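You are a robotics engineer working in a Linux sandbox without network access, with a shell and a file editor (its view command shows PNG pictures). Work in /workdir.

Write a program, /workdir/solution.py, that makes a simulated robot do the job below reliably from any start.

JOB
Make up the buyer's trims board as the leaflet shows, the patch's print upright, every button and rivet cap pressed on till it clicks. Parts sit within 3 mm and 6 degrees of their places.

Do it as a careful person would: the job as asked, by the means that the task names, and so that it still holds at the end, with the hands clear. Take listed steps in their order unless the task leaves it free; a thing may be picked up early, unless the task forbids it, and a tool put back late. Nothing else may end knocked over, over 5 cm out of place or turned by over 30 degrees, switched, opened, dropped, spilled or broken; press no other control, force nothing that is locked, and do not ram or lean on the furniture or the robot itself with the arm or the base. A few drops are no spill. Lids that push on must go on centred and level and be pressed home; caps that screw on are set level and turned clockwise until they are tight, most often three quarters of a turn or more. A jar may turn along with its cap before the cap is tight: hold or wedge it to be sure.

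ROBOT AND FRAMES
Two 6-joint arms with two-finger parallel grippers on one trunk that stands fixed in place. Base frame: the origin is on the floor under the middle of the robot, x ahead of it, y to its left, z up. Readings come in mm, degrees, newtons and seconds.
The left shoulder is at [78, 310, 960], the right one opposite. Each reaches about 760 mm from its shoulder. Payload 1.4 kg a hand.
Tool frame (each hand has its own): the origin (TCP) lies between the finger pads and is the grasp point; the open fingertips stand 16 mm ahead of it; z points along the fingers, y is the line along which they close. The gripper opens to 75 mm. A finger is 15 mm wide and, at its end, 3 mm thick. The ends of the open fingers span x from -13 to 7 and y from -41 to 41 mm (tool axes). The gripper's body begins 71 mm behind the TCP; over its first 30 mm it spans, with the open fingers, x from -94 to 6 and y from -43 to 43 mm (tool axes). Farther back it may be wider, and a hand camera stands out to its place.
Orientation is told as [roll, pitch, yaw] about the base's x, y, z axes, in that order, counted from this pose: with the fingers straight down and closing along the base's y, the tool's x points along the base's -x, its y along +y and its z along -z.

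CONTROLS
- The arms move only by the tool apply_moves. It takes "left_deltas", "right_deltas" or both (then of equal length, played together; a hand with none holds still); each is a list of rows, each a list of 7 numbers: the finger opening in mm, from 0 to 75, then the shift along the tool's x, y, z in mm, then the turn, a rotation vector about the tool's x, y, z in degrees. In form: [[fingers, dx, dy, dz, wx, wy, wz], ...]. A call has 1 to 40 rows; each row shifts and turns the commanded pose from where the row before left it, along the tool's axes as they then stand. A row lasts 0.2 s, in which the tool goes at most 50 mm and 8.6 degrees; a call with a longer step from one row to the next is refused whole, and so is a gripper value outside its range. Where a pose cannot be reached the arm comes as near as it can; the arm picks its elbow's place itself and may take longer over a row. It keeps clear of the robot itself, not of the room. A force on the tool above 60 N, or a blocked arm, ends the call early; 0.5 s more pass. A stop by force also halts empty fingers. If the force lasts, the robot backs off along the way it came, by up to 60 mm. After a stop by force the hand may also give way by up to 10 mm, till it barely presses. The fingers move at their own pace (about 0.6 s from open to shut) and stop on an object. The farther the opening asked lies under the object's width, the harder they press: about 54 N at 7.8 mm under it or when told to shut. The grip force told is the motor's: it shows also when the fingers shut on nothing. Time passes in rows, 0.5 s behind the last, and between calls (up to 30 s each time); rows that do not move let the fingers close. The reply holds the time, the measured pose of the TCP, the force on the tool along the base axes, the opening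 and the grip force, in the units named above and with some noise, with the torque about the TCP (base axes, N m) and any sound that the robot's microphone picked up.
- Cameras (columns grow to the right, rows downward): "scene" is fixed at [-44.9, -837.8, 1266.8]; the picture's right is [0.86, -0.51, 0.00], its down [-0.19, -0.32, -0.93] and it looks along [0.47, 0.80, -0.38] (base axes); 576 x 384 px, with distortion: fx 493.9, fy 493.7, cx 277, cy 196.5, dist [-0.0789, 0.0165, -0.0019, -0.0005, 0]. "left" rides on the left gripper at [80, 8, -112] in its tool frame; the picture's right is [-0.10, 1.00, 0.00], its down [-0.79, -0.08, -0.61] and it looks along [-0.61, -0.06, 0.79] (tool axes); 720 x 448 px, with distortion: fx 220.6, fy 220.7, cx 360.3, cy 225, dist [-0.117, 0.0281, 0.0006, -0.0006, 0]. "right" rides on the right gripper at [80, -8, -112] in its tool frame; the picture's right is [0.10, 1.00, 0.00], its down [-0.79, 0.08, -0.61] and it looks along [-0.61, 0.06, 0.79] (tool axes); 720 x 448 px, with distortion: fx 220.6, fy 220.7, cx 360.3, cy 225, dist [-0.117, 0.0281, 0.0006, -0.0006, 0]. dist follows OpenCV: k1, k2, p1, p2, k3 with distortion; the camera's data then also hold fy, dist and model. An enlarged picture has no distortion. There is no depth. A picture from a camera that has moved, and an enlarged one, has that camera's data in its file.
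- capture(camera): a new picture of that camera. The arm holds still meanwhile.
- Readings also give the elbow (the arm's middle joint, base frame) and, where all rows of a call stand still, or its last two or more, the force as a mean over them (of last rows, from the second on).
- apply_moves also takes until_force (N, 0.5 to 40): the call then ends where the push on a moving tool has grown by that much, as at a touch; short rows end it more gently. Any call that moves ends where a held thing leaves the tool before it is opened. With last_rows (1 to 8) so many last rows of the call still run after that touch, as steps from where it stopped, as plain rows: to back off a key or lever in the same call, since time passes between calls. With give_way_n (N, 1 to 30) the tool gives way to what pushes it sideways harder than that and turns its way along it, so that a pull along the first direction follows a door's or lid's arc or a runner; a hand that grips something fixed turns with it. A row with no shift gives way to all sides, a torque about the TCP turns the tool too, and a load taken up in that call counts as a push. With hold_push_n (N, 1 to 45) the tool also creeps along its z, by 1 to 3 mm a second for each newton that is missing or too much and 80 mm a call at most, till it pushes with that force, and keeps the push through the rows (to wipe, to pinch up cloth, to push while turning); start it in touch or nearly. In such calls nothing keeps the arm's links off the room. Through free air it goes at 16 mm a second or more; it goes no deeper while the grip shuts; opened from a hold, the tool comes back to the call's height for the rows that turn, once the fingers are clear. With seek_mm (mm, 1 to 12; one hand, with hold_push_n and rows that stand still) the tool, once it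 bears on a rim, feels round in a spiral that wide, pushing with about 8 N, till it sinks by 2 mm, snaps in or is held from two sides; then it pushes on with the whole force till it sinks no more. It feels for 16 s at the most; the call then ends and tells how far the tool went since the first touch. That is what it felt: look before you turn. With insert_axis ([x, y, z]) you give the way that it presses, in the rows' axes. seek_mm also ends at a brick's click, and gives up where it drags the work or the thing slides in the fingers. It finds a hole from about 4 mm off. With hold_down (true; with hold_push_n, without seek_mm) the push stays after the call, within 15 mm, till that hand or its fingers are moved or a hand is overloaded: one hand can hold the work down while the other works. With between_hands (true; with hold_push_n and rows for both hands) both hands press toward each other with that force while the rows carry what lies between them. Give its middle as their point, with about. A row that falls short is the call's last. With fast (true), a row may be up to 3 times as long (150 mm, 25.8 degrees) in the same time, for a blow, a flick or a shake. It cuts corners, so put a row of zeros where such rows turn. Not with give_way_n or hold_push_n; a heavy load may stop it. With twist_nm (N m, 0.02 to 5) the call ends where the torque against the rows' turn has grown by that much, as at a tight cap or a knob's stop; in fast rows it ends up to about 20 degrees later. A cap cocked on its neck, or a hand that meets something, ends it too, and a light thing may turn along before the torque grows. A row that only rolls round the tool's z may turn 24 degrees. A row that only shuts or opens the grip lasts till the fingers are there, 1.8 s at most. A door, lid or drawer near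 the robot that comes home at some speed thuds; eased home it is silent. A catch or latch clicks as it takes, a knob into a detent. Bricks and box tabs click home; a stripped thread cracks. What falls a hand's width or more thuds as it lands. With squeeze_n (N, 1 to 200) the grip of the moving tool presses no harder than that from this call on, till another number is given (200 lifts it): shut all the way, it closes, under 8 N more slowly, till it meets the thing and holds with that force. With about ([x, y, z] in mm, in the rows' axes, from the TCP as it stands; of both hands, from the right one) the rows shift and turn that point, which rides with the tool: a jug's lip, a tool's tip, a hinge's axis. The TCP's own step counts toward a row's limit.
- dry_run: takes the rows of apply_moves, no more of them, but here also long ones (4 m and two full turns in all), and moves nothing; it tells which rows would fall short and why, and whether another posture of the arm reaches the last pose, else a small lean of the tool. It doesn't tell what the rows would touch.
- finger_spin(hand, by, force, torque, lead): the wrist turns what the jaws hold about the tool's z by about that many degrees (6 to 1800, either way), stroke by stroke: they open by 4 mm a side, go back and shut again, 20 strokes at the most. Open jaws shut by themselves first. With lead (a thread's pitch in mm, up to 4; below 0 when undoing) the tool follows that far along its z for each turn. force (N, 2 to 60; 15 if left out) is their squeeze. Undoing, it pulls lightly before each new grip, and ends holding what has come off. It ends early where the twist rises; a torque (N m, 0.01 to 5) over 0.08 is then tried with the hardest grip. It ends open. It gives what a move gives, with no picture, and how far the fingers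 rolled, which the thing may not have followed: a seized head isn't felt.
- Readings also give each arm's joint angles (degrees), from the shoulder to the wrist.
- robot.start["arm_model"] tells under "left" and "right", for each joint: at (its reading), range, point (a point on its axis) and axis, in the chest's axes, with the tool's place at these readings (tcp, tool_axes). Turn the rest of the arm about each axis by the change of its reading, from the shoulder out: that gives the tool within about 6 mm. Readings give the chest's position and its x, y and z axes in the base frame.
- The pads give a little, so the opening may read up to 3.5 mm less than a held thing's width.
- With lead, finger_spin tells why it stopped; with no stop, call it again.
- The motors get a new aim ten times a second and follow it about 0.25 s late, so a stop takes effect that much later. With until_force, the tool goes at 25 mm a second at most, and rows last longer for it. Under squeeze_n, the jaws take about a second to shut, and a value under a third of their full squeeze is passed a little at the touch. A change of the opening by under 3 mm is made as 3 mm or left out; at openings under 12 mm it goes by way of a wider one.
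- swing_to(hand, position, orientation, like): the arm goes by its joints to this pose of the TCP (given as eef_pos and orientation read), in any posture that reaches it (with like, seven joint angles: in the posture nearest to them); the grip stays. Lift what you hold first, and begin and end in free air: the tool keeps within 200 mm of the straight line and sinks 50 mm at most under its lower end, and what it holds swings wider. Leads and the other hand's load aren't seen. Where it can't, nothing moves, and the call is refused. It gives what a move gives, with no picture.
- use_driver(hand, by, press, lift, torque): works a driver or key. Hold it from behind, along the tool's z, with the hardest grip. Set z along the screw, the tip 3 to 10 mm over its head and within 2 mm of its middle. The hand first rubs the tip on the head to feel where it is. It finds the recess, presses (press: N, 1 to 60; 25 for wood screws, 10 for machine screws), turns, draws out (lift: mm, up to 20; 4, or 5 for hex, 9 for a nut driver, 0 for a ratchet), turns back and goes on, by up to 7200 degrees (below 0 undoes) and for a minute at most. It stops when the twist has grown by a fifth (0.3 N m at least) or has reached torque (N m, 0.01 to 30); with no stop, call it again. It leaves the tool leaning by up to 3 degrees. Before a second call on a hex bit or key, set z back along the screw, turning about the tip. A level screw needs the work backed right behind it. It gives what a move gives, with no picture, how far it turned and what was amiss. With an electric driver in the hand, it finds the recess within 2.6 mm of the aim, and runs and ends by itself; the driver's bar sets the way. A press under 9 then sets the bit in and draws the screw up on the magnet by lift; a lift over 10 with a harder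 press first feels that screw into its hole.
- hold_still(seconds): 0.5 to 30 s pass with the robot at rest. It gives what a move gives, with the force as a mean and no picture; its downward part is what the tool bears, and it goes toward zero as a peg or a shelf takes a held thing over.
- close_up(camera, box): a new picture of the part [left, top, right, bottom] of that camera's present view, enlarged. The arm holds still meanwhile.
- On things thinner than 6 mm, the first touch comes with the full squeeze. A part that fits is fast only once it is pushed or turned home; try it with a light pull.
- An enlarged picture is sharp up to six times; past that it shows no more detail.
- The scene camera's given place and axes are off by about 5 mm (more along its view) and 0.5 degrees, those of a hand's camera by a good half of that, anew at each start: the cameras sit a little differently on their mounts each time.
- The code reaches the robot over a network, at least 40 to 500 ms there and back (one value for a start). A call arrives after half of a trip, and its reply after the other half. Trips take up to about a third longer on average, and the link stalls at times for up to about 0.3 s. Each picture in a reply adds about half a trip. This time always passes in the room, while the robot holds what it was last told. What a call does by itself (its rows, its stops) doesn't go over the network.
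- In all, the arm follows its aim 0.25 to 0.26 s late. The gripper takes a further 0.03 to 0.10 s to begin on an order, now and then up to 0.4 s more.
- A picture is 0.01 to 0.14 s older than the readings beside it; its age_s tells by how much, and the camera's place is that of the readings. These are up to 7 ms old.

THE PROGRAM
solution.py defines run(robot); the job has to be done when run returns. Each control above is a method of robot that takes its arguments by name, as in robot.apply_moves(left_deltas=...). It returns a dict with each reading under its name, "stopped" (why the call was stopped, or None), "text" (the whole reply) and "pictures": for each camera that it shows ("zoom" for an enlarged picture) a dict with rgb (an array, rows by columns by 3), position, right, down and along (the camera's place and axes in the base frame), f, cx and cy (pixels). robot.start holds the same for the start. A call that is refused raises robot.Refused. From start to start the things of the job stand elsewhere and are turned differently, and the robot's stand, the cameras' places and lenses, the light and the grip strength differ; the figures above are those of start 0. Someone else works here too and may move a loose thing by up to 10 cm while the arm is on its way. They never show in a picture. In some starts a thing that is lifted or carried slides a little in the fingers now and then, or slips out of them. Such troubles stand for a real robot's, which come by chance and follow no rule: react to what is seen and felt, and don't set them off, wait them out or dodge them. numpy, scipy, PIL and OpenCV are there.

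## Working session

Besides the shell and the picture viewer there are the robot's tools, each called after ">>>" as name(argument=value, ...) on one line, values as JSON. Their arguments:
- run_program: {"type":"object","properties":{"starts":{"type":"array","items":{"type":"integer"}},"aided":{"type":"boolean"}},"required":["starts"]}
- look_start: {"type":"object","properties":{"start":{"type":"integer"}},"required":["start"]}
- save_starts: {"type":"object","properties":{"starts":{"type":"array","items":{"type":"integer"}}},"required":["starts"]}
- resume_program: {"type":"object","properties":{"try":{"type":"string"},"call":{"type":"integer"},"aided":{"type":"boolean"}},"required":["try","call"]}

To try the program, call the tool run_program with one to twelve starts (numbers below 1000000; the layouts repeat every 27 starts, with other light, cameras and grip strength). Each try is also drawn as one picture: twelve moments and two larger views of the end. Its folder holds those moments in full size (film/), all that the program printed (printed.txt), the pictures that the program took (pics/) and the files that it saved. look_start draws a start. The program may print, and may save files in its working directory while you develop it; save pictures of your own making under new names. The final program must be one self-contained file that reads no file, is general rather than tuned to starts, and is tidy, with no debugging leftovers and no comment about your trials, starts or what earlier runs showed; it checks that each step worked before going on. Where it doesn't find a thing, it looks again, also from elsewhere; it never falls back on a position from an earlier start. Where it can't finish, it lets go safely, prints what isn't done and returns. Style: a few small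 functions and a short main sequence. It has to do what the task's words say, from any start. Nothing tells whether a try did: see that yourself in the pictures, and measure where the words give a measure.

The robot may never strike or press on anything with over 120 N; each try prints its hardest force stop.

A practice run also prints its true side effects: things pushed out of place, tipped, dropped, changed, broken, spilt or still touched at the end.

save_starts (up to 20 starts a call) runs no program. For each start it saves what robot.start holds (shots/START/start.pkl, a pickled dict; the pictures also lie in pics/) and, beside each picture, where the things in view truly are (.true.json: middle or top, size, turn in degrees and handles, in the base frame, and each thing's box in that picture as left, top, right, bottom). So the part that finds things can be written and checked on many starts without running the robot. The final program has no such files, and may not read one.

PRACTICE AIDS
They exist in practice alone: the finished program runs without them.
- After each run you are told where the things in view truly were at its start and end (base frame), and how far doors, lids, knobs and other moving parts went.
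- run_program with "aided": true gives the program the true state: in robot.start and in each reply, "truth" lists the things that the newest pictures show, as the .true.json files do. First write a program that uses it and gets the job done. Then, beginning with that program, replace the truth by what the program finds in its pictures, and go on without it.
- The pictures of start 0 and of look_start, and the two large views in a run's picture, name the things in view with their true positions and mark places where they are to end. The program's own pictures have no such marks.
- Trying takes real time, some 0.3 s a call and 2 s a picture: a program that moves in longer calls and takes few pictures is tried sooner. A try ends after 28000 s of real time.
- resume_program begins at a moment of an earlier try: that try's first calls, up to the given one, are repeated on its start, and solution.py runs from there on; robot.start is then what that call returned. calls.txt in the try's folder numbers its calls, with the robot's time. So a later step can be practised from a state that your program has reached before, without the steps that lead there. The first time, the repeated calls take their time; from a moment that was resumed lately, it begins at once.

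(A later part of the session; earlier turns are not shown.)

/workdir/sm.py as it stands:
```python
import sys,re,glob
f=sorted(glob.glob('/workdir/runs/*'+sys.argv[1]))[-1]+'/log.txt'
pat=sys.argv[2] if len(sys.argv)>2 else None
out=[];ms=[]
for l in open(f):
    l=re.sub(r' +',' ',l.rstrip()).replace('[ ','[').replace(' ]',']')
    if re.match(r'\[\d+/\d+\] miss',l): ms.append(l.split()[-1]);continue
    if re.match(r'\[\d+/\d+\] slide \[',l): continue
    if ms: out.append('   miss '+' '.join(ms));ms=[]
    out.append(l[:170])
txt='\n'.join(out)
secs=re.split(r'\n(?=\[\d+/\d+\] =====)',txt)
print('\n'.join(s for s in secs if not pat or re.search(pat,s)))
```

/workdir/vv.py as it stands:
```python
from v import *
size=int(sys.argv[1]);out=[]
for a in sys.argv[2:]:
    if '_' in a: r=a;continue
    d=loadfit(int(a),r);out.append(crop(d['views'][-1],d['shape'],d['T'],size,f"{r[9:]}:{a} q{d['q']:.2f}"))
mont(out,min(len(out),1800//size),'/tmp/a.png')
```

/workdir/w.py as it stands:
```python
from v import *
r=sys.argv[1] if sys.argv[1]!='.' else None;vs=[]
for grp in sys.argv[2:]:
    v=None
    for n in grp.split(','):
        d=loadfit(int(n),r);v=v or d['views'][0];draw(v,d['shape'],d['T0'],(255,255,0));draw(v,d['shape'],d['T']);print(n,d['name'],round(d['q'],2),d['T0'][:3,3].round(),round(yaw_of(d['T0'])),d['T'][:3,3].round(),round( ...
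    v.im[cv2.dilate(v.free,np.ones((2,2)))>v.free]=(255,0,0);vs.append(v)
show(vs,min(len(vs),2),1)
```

View /tmp/b.png

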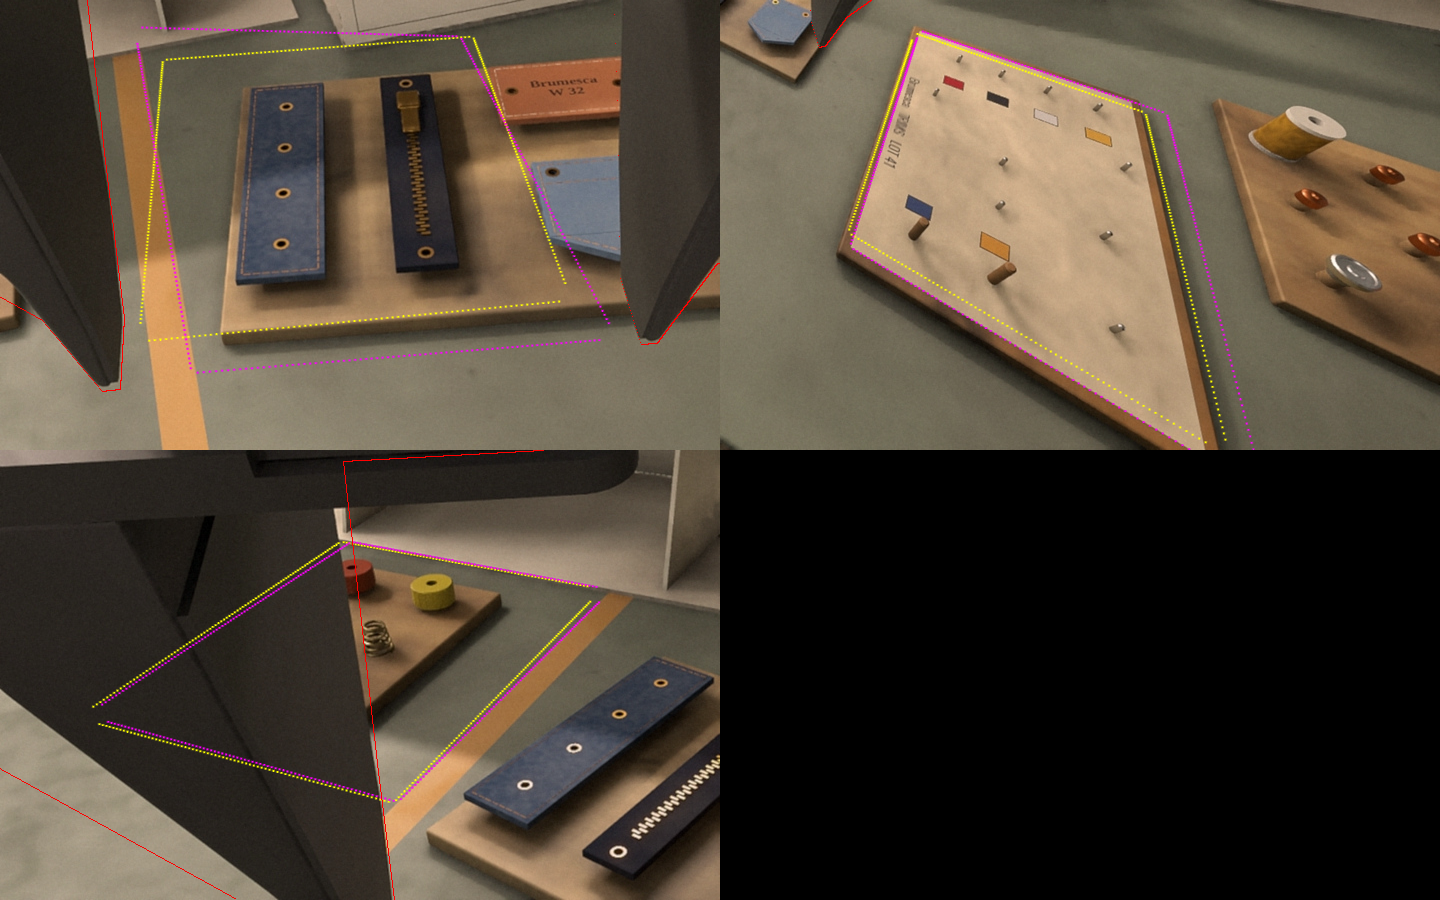

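View /tmp/a.png

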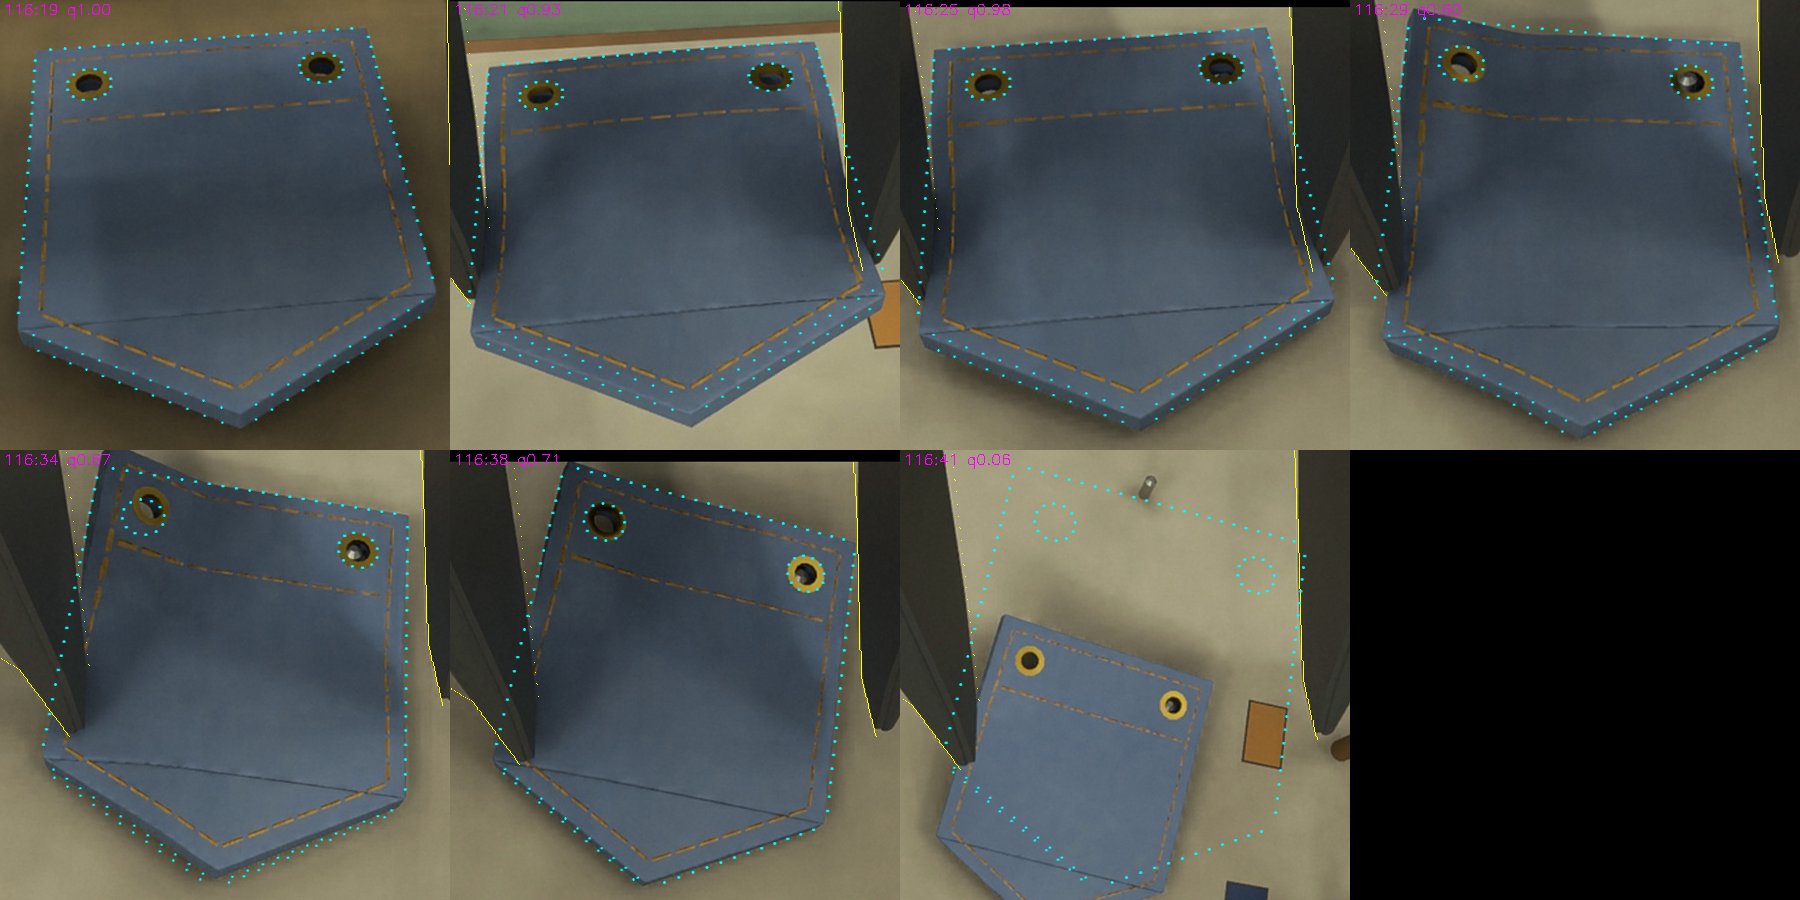

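```bash
cd /workdir && cat > pk2.py <<'E'
import glob,re,sys
for r in sorted(sum([glob.glob(f'/workdir/runs/{a}*') for a in sys.argv[2:]],[])):
    t=open(r+'/log.txt').read();t=re.sub(r' +',' ',t).replace('[ ','[').replace(' ]',']')
    for m in re.finditer(r'===== '+sys.argv[1]+r'.*?(?====== (?!work)|\Z)',t,re.S):
        o=[];last=''
        for l in m[0].split('\n'):
            w=l.split(' ')
            if len(w)<2: continue
            n=[[float(x) for x in g.split()] for g in re.findall(r'\[([-\d. e+]+)\]',l)]
            if w[1]=='grip': o.append(f"{w[2][0].upper()}{w[4]}t{w[6]}")
            if w[1]=='gripped' and float(w[-1])>20: o.append('w'+w[-1])
            if w[1]=='lowered': v=n[0];o.append(f"L({(v[0]+v[-3])/2:.1f},{(v[1]+v[-2])/2:.1f} z{v[2]:.1f}/{v[-1]:.1f} o{l.split(']')[-1].strip()})")
            if w[1]=='seat': v=n[0];o.append(f"S({(v[0]+v[-3])/2:.1f},{(v[1]+v[-2])/2:.1f} z{v[2]:.1f}/{v[-1]:.1f})")
            if w[1]=='TROUBLE': o.append('T:'+' '.join(w[-4:]))
            if w[1] in('spot','hunted'): o.append(w[1])
        print(r[14:].replace('_start','_'),' '.join(o)[:330])
E
python3 pk2.py pocket 035 037 038 040
```

```text
035_1 L165t10 L90t10 w54.6 L(0.2,-0.1 z8.3/7.0 o5.3) L(-1.0,0.4 z8.0/9.8 o6.6) L(-0.1,0.7 z7.6/7.6 o6.9) S(-0.1,0.7 z-0.3/-0.3)
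035_10 R135t25 L90t15 w54.7 L(-0.1,-0.0 z5.3/5.3 o4.0) S(-0.8,0.6 z-0.4/-0.3)
035_13 L60t15 L90t10 w55.0 L(0.7,0.4 z7.5/5.8 o6.9) S(-0.7,-0.1 z-0.1/-0.1)
035_15 L90t10 T:where it was expected hunted L90t10 w55.2 L(-1.1,-0.3 z8.3/8.5 o6.3) L(-1.5,0.1 z8.7/8.9 o7.0) L(-0.3,1.5 z8.2/8.2 o7.0) S(0.7,0.8 z-0.2/-0.1)
035_16 L330t10 L90t10 w55.2 L(0.7,1.4 z6.1/5.7 o4.9) S(0.1,0.4 z0.2/0.1)
035_17 L90t10 w55.2 L(0.3,-1.6 z9.0/9.1 o5.3) L(-0.3,0.0 z4.5/3.9 o4.8) S(-0.5,-0.5 z-0.0/0.0)
035_2 L150t10 L90t10 w54.7 L(-0.1,0.1 z8.1/8.2 o7.4) S(-0.3,0.3 z-0.2/-0.1)
035_6 L180t20 L90t10 w55.0 L(-0.3,0.6 z6.2/6.3 o5.7) S(0.4,0.3 z-0.1/-0.1)
035_8 L90t10 w54.8 L(0.6,0.3 z6.7/6.9 o6.3) S(0.6,0.4 z-0.4/-0.4)
037_1 L120t10 L90t10 w55.2 L(-0.5,-0.6 z8.9/8.9 o7.6) S(-0.8,1.1 z-0.2/-0.1)
037_11 L90t15 w55.2 L(-0.6,0.6 z13.8/13.1 o11.5) L(-0.5,0.2 z12.6/12.5 o11.7) T:where it was expected hunted spot R-90t10 w55.3 L90t10 w55.0 L(-0.3,0.5 z5.0/4.8 o3.6) S(0.6,0.1 z0.0/0.0)
037_13 L30t15 L90t5 w55.0 L(0.1,0.3 z5.0/4.4 o4.6) S(-0.9,-0.2 z-0.0/0.0)
037_14 R300t25 spot L90t15 w54.8 L-90t15 T:now the measured one hunted L-90t20 w54.4 T:arm cannot reach there spot hunted L-90t20 T:where it was expected hunted L-90t20 T:where it was expected hunted L-90t20 w54.9 L(-2.1,-0.5 z11.7/10.5 o0.9) L(-0.2,-0.5 z4.1/10.9 o2.1) L(-0.8,-3.5 z3.8/9.1 o6.7) L(-1.4,-5.5 z0.3/0.1 o0) T:go over its 
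037_16 L330t10 L90t10 w54.3 L(0.1,0.7 z8.6/8.7 o7.8) S(-0.8,0.0 z0.1/0.0)
037_20 spot L90t10 w54.9 R-90t5 w54.9 T:now the measured one L(0.3,-0.1 z5.5/3.2 o7.2) S(0.9,-0.4 z-0.3/-0.3)
037_21 L90t5 w54.3 L(0.9,-0.1 z8.5/8.3 o6.4) L(-1.3,1.1 z9.9/8.9 o4.7) T:well in the fingers T:well in the fingers spot hunted L90t10 w54.3 L(-0.8,1.6 z6.3/6.1 o5.4) S(-0.4,0.5 z0.0/0.1)
037_22 L255t10 spot L90t10 w54.5 L-90t5 w55.2 T:now the measured one L(0.2,-0.8 z4.9/4.6 o5.1) S(-0.4,0.4 z-0.2/-0.3)
037_24 spot L90t5 w54.7 L-90t20 T:now the measured one hunted L-90t20 w55.0 T:now the measured one spot hunted R90t20 w54.5 T:rest where it should spot hunted R90t20 T:now the measured one hunted L-90t20 T:now the measured one hunted R90t20 w54.5 T:well in the fingers spot hunted L-90t20 T:now the measured one hunted R90t25 w55.2 T:wel
037_25 L90t0 w54.4 L(0.6,0.8 z7.2/7.1 o6.3) S(-0.8,0.9 z-0.2/-0.2)
037_26 L90t0 w55.4 T:well in the fingers T:well in the fingers spot hunted L90t0 w55.1 T:now the measured one spot hunted L90t0 w54.5 L(-0.4,-0.2 z7.5/6.9 o2.3) S(-0.7,0.4 z-0.5/-0.4)
037_5 L45t15 L90t10 w55.0 L(-0.5,-0.7 z8.3/8.6 o2.4) L(-0.3,0.8 z2.6/1.5 o5.4) S(-0.9,-0.0 z0.0/0.0)
038_0 L45t20 L90t5 w55.0 L(-0.0,-0.4 z8.2/8.1 o4.6) L(-0.7,-0.0 z4.9/4.4 o4.8) S(-0.4,-0.3 z-0.2/-0.2)
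038_10 R135t25 L90t10 w54.1 L(-0.4,-0.9 z8.8/8.9 o6.4) L(-0.4,-0.3 z8.4/6.4 o6.6) T:well in the fingers T:well in the fingers spot hunted L90t5 w54.5 L(-0.7,0.6 z6.8/6.4 o5.7) S(-0.9,0.3 z-0.3/-0.3)
038_13 L30t15 L90t5 w54.8 L(-0.3,1.0 z5.8/5.8 o5.5) S(-0.9,0.0 z-0.0/0.0)
038_14 R300t25 spot L90t15 w55.4 R-90t10 w54.8 L(-1.4,0.9 z9.2/9.1 o6.3) L(-0.5,-0.1 z7.5/6.9 o6.7) S(-0.1,0.0 z0.0/-0.0)
038_16 L330t10 L90t5 w54.9 L(-0.5,-1.0 z8.8/8.7 o6.7) L(-0.0,-1.1 z8.7/8.8 o6.9) L(0.4,1.2 z5.6/5.5 o7.5) S(-0.5,0.1 z0.0/-0.0)
038_20 spot L90t5 w54.9 R-90t5 w54.3 L(-0.5,0.1 z4.5/3.7 o5.2) S(-0.5,-0.1 z-0.4/-0.5)
038_23 L45t15 L90t5 w55.2 L(-0.7,-0.8 z10.0/8.9 o7.4) L(0.7,0.0 z8.6/8.0 o7.4) S(-0.7,-0.2 z-0.2/-0.2)
038_24 spot L90t5 w54.7 R-90t5 w55.2 L(-0.2,-1.1 z1.8/2.4 o3.1) S(0.4,-0.8 z-0.2/-0.2)
038_3 R120t30 L90t10 w54.9 L(-0.2,0.5 z6.4/6.2 o6.1) S(-0.5,-0.2 z0.1/0.1)
038_4 L90t5 w55.2 L(0.7,-0.6 z8.3/8.3 o4.6) L(0.4,-0.1 z3.8/3.7 o5.4) S(0.4,-0.4 z0.1/-0.0)
038_6 L180t20 L90t5 w55.0 L(-0.0,0.1 z6.3/6.6 o6.1) S(0.3,-0.0 z-0.0/-0.1)
038_7 L45t15 spot L90t5 w54.7 L90t0 w55.3 L(-0.2,0.5 z4.7/4.1 o4.2) S(0.7,0.4 z-0.1/-0.1)
040_109 L120t10 L90t5 w54.6 L(0.2,-0.0 z7.6/7.5 o6.3) S(0.7,-0.1 z-0.1/-0.1)
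040_110 L120t10 L90t5 w54.7 L(0.8,-0.5 z8.4/8.5 o6.3) L(0.3,0.7 z8.6/8.0 o5.5) L(-1.0,2.5 z8.4/8.7 o4.1) L(-0.6,-0.2 z7.8/7.7 o3.1) S(-0.3,0.7 z-0.3/-0.4)
040_111 R120t30 L90t10 w55.2 L(0.5,-1.2 z9.1/9.1 o6.7) L(0.3,0.3 z5.6/5.5 o7.4) S(-0.5,0.1 z-0.2/-0.2)
040_113 L45t15 L90t5 w55.4 L(0.8,1.8 z11.0/10.3 o9.5) L(-0.5,0.5 z10.4/10.2 o9.5) S(-0.9,0.0 z-0.1/-0.2)
040_116 L90t5 w55.1 L(-0.9,-0.3 z8.6/8.0 o4.6) L(0.4,1.2 z10.4/4.3 o0) L(0.5,1.3 z7.1/6.1 o0) L(0.5,1.0 z10.7/6.6 o0) T:go over its pins T:well in the fingers spot T:arm cannot reach there spot T:arm cannot reach there spot T:arm cannot reach there spot T:arm cannot reach there spot T:arm cannot reach there spot T:arm cannot reach there
040_117 spot L90t5 w55.2 L-90t5 w54.6 T:now the measured one L(-0.3,-0.3 z10.1/10.0 o7.9) L(0.5,-0.6 z10.7/10.9 o8.1) L(1.2,-0.6 z11.3/11.1 o8.0) L(-0.4,1.2 z10.9/11.1 o8.1) T:go over its pins spot hunted L-90t5 w56.0 T:now the measured one L(1.0,0.2 z5.1/4.6 o4.9) S(0.9,0.8 z0.1/0.1)
040_119 L90t10 w54.7 L(0.1,-0.3 z8.2/8.3 o5.8) L(-0.8,-0.0 z8.2/6.3 o5.5) L(-1.2,4.2 z9.1/9.3 o8.3) L(-0.1,-2.0 z9.1/9.2 o8.9) S(3.9,-2.1 z8.1/8.3) L90t5 w55.2 L(-0.3,0.2 z6.3/6.0 o4.2) S(0.6,0.3 z-0.1/-0.2)
040_120 R120t20 L90t20 w54.9 L(0.1,-0.4 z8.3/8.2 o3.8) L(0.6,-0.2 z6.4/7.2 o1.7) S(0.1,-0.1 z-0.1/-0.2)
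040_125 L120t10 L90t5 w54.9 L(0.4,-0.2 z8.2/8.2 o6.3) L(-1.0,0.3 z8.1/8.5 o6.3) L(-0.1,1.3 z6.3/8.5 o8.6) L(-1.1,-0.0 z11.4/8.8 o9.6) T:go over its pins L(-0.6,0.3 z10.2/9.5 o9.4) S(0.6,0.4 z-0.3/-0.3)
040_126 L270t10 spot L90t5 w55.2 L-90t5 w56.1 L(0.9,-0.3 z0.9/2.2 o0.6) S(-0.5,0.7 z0.2/0.2)
040_127 L105t10 L90t5 w54.2 L(-0.8,0.4 z8.5/8.6 o7.6) S(-0.7,0.9 z-0.4/-0.4)
```

```bash
cd /workdir && for p in patch zip fly; do echo == $p; python3 pk2.py $p 037 038 040 | grep -E 'L\(.*L\(|T:|S\(.*S\(' | cut -c1-260; done; python3 st.py 040 | head -22; grep TROUBLE runs/040*/log.txt | grep -v start116/ | cut -c10-130; grep -c pop runs/040*/log.txt | grep -v :0
```

```text
== patch
037_13 spot L180t10 w49.2 L0t10 w49.0 L(-1.6,0.3 z9.1/9.0 o0) L(-0.3,0.2 z-0.2/-0.2 o0) S(-0.4,0.2 z-0.1/-0.4)
037_16 L90t10 w31.8 L0t20 w49.2 L(5.7,0.9 z9.7/11.1 o6.4) L(0.3,0.4 z7.5/6.0 o5.6) S(0.1,0.4 z-0.1/-0.1)
037_22 L0t0 w49.2 L(-1.4,-0.8 z8.8/8.9 o0.9) L(-0.2,0.9 z1.6/1.8 o0.9) S(0.1,-0.7 z-1.0/-0.6)
037_25 L0t10 w49.3 L(-0.5,-1.4 z8.9/9.2 o3.2) L(0.5,-0.6 z5.5/5.8 o3.2) S(0.2,-0.7 z-0.3/-0.4)
== zip
037_21 L90t10 w27.8 L(-1.3,0.3 z8.1/6.1 o6.5) L(-0.8,-0.2 z8.2/7.1 o7.1) L(-2.8,0.6 z9.2/7.3 o7.6) L(-0.0,-0.8 z8.8/7.6 o7.5) S(0.0,0.2 z-0.7/-1.3)
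037_25 L90t5 w27.8 L(-0.0,0.8 z8.6/1.2 o3.8) L(-0.1,0.3 z0.7/5.0 o1.5) S(-0.0,0.5 z-0.3/-0.6)
038_20 spot L90t15 w27.6 R90t5 T:rest where it should hunted R90t5 T:rest where it should hunted R90t5 T:rest where it should hunted R-90t0 w27.6 T:well in the fingers L(1.0,0.3 z-1.6/-0.1 o0) S(-0.9,0.2 z-0.5/-0.6)
038_6 L90t15 w27.7 L(-1.0,0.2 z8.3/6.9 o5.5) L(-0.6,-0.3 z8.9/7.4 o7.3) L(0.0,-0.5 z2.0/3.5 o2.1) S(0.8,-0.3 z-0.6/-0.7)
== fly
037_20 spot L90t5 T:rest where it should hunted hunted R90t10
038_4 L90t10 w39.2 L(0.6,0.9 z8.7/8.8 o3.7) L(-1.7,1.2 z9.5/9.4 o3.6) L(-0.7,3.0 z9.4/9.3 o3.5) L(0.2,-0.1 z4.5/4.1 o3.6) S(0.6,-0.1 z-0.1/0.2)
040_109 L90t10 w39.3 L(-0.3,-0.3 z8.9/9.4 o6.1) L(0.3,1.1 z9.6/9.4 o6.2) L(-0.1,0.7 z9.4/9.6 o6.2) L(-0.8,-2.2 z9.3/9.8 o6.3) T:go over its pins L(-0.2,-1.3 z9.5/9.5 o6.2) L(-0.3,-0.1 z9.8/9.3 o6.2) L(-0.6,1.0 z9.7/9.3 o6.2) L(-0.3,-1.8 z9.7/9.3 o6.2) T:go ove
040_117 spot L90t5 w39.2 L-90t10 w39.2 L(-1.7,-0.4 z8.9/9.1 o0) L(-0.8,-2.0 z8.9/9.8 o0) L(-0.8,-1.0 z-0.3/-0.4 o0) S(-0.1,-1.0 z-0.6/-0.7)
040_126 spot L90t20 w39.4 L-90t5 w39.1 L(1.4,1.1 z8.5/8.3 o0) L(1.5,-0.0 z8.4/8.5 o0) L(0.7,-0.6 z0.3/0.2 o0) S(0.6,-0.5 z-0.6/-0.5)
040_start109 P16 g15 P16 P24 P24 P42 P33 P33 P42 P24 | troubles 2
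040_start110 g15 g9 g9 g9 P16 P33 P24 P33 P24 P24 | troubles 0
040_start111 g4 g4 g9 g4 P33 P33 P33 P33 P33 P33 | troubles 0
040_start113 g4 g4 g4 g4 P24 P24 P33 P24 P33 P24 | troubles 0
040_start116  | troubles 23
040_start117 P16 g15 g15 P24 P33 P42 P33 P33 P42 P33 | troubles 3
040_start119 g15 g15 P16 g15 P33 P42 P42 P33 P42 P33 | troubles 0
040_start120 g9 g9 g15 g9 P24 P33 P24 P42 P24 P33 | troubles 0
040_start123  | troubles 0
040_start125 g9 g15 P0 g15 P16 P10 g15 g0 g9 g9 g15 | troubles 2
040_start126 g4 g4 g4 g9 P42 P42 P24 P42 P33 P33 | troubles 0
040_start127 g9 g15 g9 g15 g15 g9 g9 g9 g15 g9 | troubles 0
pocket tries {1: 3, 4: 1, 2: 3, 5: 3} low sd [0.68 1.18 2.14] z [ 5.39  8.44 11.11] q [0.06 0.95] h1 [-0.06  0.83 -0.06] [0.16 0.96 1.97]
patch tries {1: 10} low sd [0.72 0.49 1.61] z [0.76 3.66 5.33] q [0.82 0.91] h1 [0.44 0.   0.2 ] [0.31 0.08 0.61]
zip tries {1: 10} low sd [0.39 0.3  1.35] z [-0.74  1.81  3.24] q [0.9  0.94] h1 [ 0.03 -0.01 -1.33] [0.06 0.48 0.22]
fly tries {9: 1, 1: 7, 3: 2} low sd [0.7  0.97 3.57] z [0.06 8.43 9.72] q [0.9  0.94] h1 [-0.03  0.09  0.15] [0.09 0.38 1.16]
gold tries {2: 1, 1: 9} low sd [0.37 0.53 0.96] z [0.77 1.12 2.92] q [0.81 0.96] h1 [-0.1  -0.01  0.28] [0.3  0.05 0.29]
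silver tries {1: 10} low sd [0.21 0.47 0.76] z [0.66 1.19 2.79] q [0.91 0.96] h1 [-0.    0.02  0.19] [0.39 0.08 0.34]
black tries {1: 10} low sd [0.37 0.54 0.63] z [0.72 1.12 2.41] q [0.69 0.88] h1 [-0.01  0.04  0.2 ] [0.24 0.11 0.25]
red tries {1: 10} low sd [0.42 0.43 0.96] z [0.73 1.12 3.39] q [0.54 0.93] h1 [-0.11 -0.01  0.28] [0.19 0.06 0.25]
rivet tries {1: 57, 2: 3} low sd [0.58 0.68 1.01] z [0.63 1.2  3.6 ] q [0.82 1.  ] h1 [0.01 0.   0.13] [0.26 0.04 0.26]
spool tries {1: 20} low sd [0.37 0.57 0.44] z [-0.01  0.44  1.38] q [0.67 0.83] h1 [-0.17 -0.15  0.14] [0.24 0.1  0.31]
start109/log.txt:[96/274] TROUBLE the fly does not go over its pins
start109/log.txt:[116/312] TROUBLE the fly does not go over its pins
start117/log.txt:[31/127] TROUBLE the left arm stopped in row 22 (left hand): the held thing left the tool; the commanded
start117/log.txt:[49/161] TROUBLE the pocket does not go over its pins
start117/log.txt:[64/223] TROUBLE the left arm stopped in row 23 (left hand): the held thing left the tool; the commanded
start125/log.txt:[45/135] TROUBLE the pocket does not go over its pins
start125/log.txt:[127/351] TROUBLE the trims board is not where it was expected
runs/040_start125/log.txt:1
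```

```bash
cd /workdir && python3 sm.py 040_start109 'fly'; python3 sm.py 040_start125 'trims board is|pop'; python3 vv.py 600 040_start109 79 80 84 85 96 040_start125 127
```

```text
[77/231] ===== fly [-94. 6.]
[77/231] grip left yaw 90 tilt 10 0.8
   miss 0.85 0.55
[80/244] gripped [-0.98 -2.98 0.96] 39.3
[82/250] held q0.94 [-0.29 0.65 3.7] [0.1 6.8 0.] 39.3
   miss 1.98 0.97
[86/257] held q0.91 [-0.11 -0.37 0.73] [-0.4 0.6 0.] 39.3
[86/257] lowered [-0.33 -0.32 8.86 -0.23 -0.32 9.44] 6.1
   miss 0.98
[89/262] held q0.95 [-0.02 -0.02 0.07] [-0. 0.2 0.] 39.3
[89/262] lowered [0.22 1.13 9.62 0.31 1.13 9.44] 6.2
   miss 1.22 0.61
[93/269] held q0.93 [0.03 0.01 -0.01] [0. -0.1 0.] 39.3
[93/269] lowered [-0.19 0.68 9.45 0.06 0.68 9.55] 6.2
   miss 0.64
[96/274] held q0.90 [0.01 -0.08 0.11] [-0.1 -0.3 0.] 39.3
[96/274] lowered [-0.6 -2.23 9.27 -0.9 -2.23 9.78] 6.3
[96/274] (trouble) the fly does not go over its pins
[96/274] TROUBLE the fly does not go over its pins
[99/282] held q0.96 [0.02 0.09 -0.22] [0.1 0.2 0.] 39.3
   miss 0.69
[102/287] held q0.94 [-0.08 -0.09 0.12] [-0. 0.1 -0.] 39.3
[102/287] lowered [0.02 -1.34 9.47 -0.4 -1.33 9.5] 6.2
   miss 1.74 2.14 1.33
[107/296] held q0.93 [0.05 0.01 -0.05] [-0. -0. -0.] 39.3
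[107/296] lowered [-0.35 -0.08 9.75 -0.21 -0.08 9.28] 6.2
   miss 1.29 0.93
[111/303] held q0.91 [0. -0.03 0.06] [-0.1 -0.1 -0.] 39.3
[111/303] lowered [-0.65 1.01 9.72 -0.62 1.01 9.35] 6.2
   miss 1.4 1.68 0.93
[116/312] held q0.93 [-0. 0.03 -0.06] [0. 0.2 -0.] 39.3
[116/312] lowered [-0.37 -1.81 9.7 -0.21 -1.81 9.32] 6.2
[116/312] (trouble) the fly does not go over its pins
[116/312] TROUBLE the fly does not go over its pins
[118/320] spot [318.2 317.78 749.6] -160 11.022225373184723 148
[122/338] hunted [-1.49 -1.81 -8.84] -160 1
[122/338] grip left yaw -90 tilt 5 1.5
   miss 1.18 0.31 0.91
[126/353] gripped [-0.73 0.11 0.01] 38.9
[128/359] held q0.99 [-0.08 -0.2 -0.41] [-0.2 0.3 0.1] 38.9
   miss 1.84 0.2
[132/366] held q0.97 [0.05 0.06 0.13] [0.1 -0.1 -0.] 38.9
[132/366] lowered [-0.45 0.69 0.04 -0.5 0.69 -0.17] 0
[134/371] seat [0.67 0.79 0.26 0.66 0.79 0.14]
[112/328] ===== black button [-94. -12.]
[112/328] grip right yaw 0 tilt 30 22.7
   miss 0.65 0.31
[115/341] gripped [-1.5 0.06 -0.91] 17.4
[120/347] held q0.92 [-0.05 -0.03 0.19] 17.4
[127/351] TROUBLE the trims board is not where it was expected
[133/360] held q0.92 [0. -0. -0.01] 17.4
   miss 6.0 1.36 0.31
[138/369] held q0.84 [-0.05 -0.01 0.03] 17.4
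[138/369] lowered [-0.23 -0.75 2.25] 0
[138/370] push 4 [0. 0.3 6.7] [457.6 139.8 782.7]
[138/371] push 9 [0.3 -1.7 10.9] [457. 139.5 780.6]
[138/372] push 15 [-1.6 -1.9 15.9] [454.8 138.3 778.]
[140/378] seat [-0.39 -1.05 1.02]
[140/379] grip left yaw 0 tilt 10 0.1
   miss 0.85
[142/389] push 5 [-0.3 0.5 8.6] [470.4 126.2 780.3]
[142/390] push 10 [-1.7 -0.1 12.7] [470.1 126.2 779.5]
[142/391] push 16 [-1.1 0.4 18.5] [469. 126.1 777.5]
[142/392] push 24 [-3.1 -0.1 27.] [468.2 126.2 776.1]
[142/393] push 33 [0. -1.5 33.3] [464.3 127.7 769.3]
[142/394] push 42 [0.4 -1.6 42.4] [463.8 127.6 767.8]
[142/395] push 49 [0.4 -1.3 47.9] [463. 127.5 767.]
[142/396] push 55 [1.7 -2. 51.8] [462.8 127.7 766.]
[145/400] seat [-0.68 0.01 -0.97]
[145/401] grip left yaw 0 tilt 10 0.2
   miss 1.89 0.69
[148/410] TEXT apply_moves heard: snap
[184/540] ===== rivet cap [26.5 55.]
[184/540] grip right yaw 0 tilt 10 0.4
   miss 0.77 0.46
[187/553] gripped [-0.82 0.46 -0.52] 10.9
[189/558] held q1.00 [-0.35 0.03 -0.53] 10.9
   miss 3.73 1.77 0.66
[194/567] held q1.00 [-0.32 -0.03 0.37] 10.9
[194/567] lowered [-0.31 -0.63 1.09] 0
[194/568] push 4 [-1.6 -2.7 4.7] [335.2 87.2 776.]
[194/569] push 9 [0.7 1. 10.4] [335. 87.1 774.9]
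[194/570] TEXT apply_moves heard: snap
[194/570] push 15 [-1.7 -2.5 15.5] [333.9 87.4 773.]
[194/571] TEXT apply_moves heard: pop
[194/572] TEXT apply_moves heard: snap
```

View /tmp/a.png

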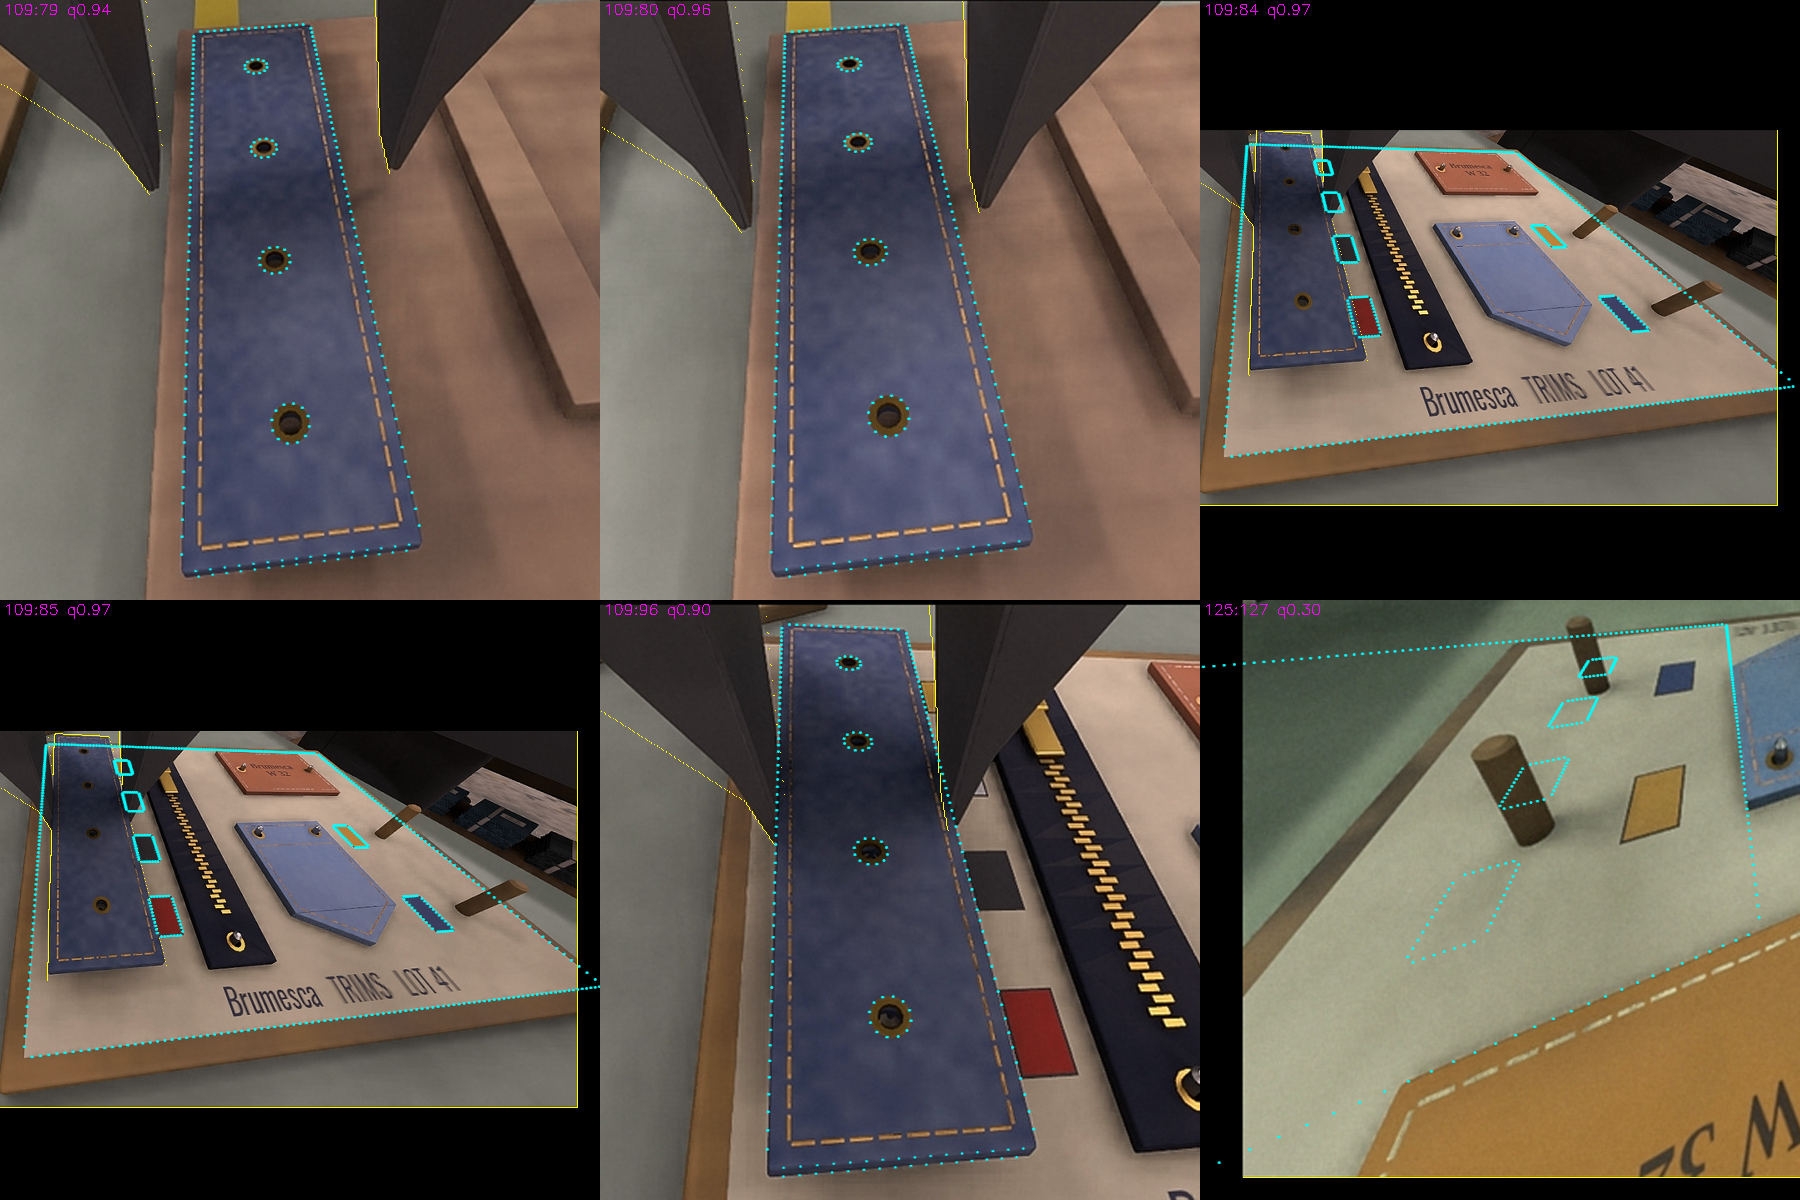

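```bash
cd /workdir && python3 w.py 040_start125 111 116 117 118 119 121; python3 sm.py 040_start125 'silver|gold'
```

```text
111 trims board 0.87 [379. 124. 748.] 175 [379. 124. 749.] 175 0.1
116 trims board 0.3 [379. 124. 749.] 175 [377. 126. 746.] 175 3.1
117 trims board 0.5 [383. 156. 749.] 175 [384. 146. 749.] 177 4.6
118 trims board 0.63 [279. 164. 749.] 175 [283. 181. 741.] 174 2.2
119 trims board 0.29 [427. 152. 749.] 175 [430. 149. 755.] 177 3.5
121 trims board 0.34 [283. 185. 743.] 174 [281. 187. 751.] 169 3.2
[92/260] ===== gold button [-94. 60.]
[92/260] grip right yaw 0 tilt 20 4.6
   miss 2.3 0.27 0.34
[96/275] gripped [-0.53 -0.01 -0.12] 17.6
[99/280] held q0.97 [-0.37 -0.04 -0.28] 17.6
   miss 3.78 0.83
[103/287] held q0.96 [-0.28 0.03 0.27] 17.6
[103/287] lowered [-0.1 -0.87 1.13] 0
[103/288] push 4 [-3.4 -3.2 6.3] [462.1 72.3 780.4]
[103/289] TEXT apply_moves heard: snap
[103/289] push 9 [1.7 2. 11.1] [461.6 72.2 778.4]
[103/291] TEXT apply_moves right hand out of reach, approached as far as the arm can: row 1 (row 1: the arm can't take that pose from this posture; short by 0.0 mm and 4.
[103/294] ===== silver button [-94. 24.]
[103/294] grip left yaw 0 tilt 15 0.7
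   miss 0.81 0.61
[106/307] gripped [1.35 1.43 -0.04] 17.6
[108/313] held q0.94 [0.01 0.14 0.37] 17.6
   miss 1.56 0.32
[112/320] held q0.97 [-0.18 0. 0.17] 17.6
[112/320] lowered [-0.21 0.27 1.36] 0
[112/321] push 4 [-3.2 0.8 6.6] [470. 92.1 773.8]
[112/322] push 9 [1.1 0. 11.3] [469.8 92.1 772.7]
[112/323] TEXT apply_moves heard: snap
[112/323] push 15 [-3.1 1. 16.] [469.1 92.2 770.9]
```

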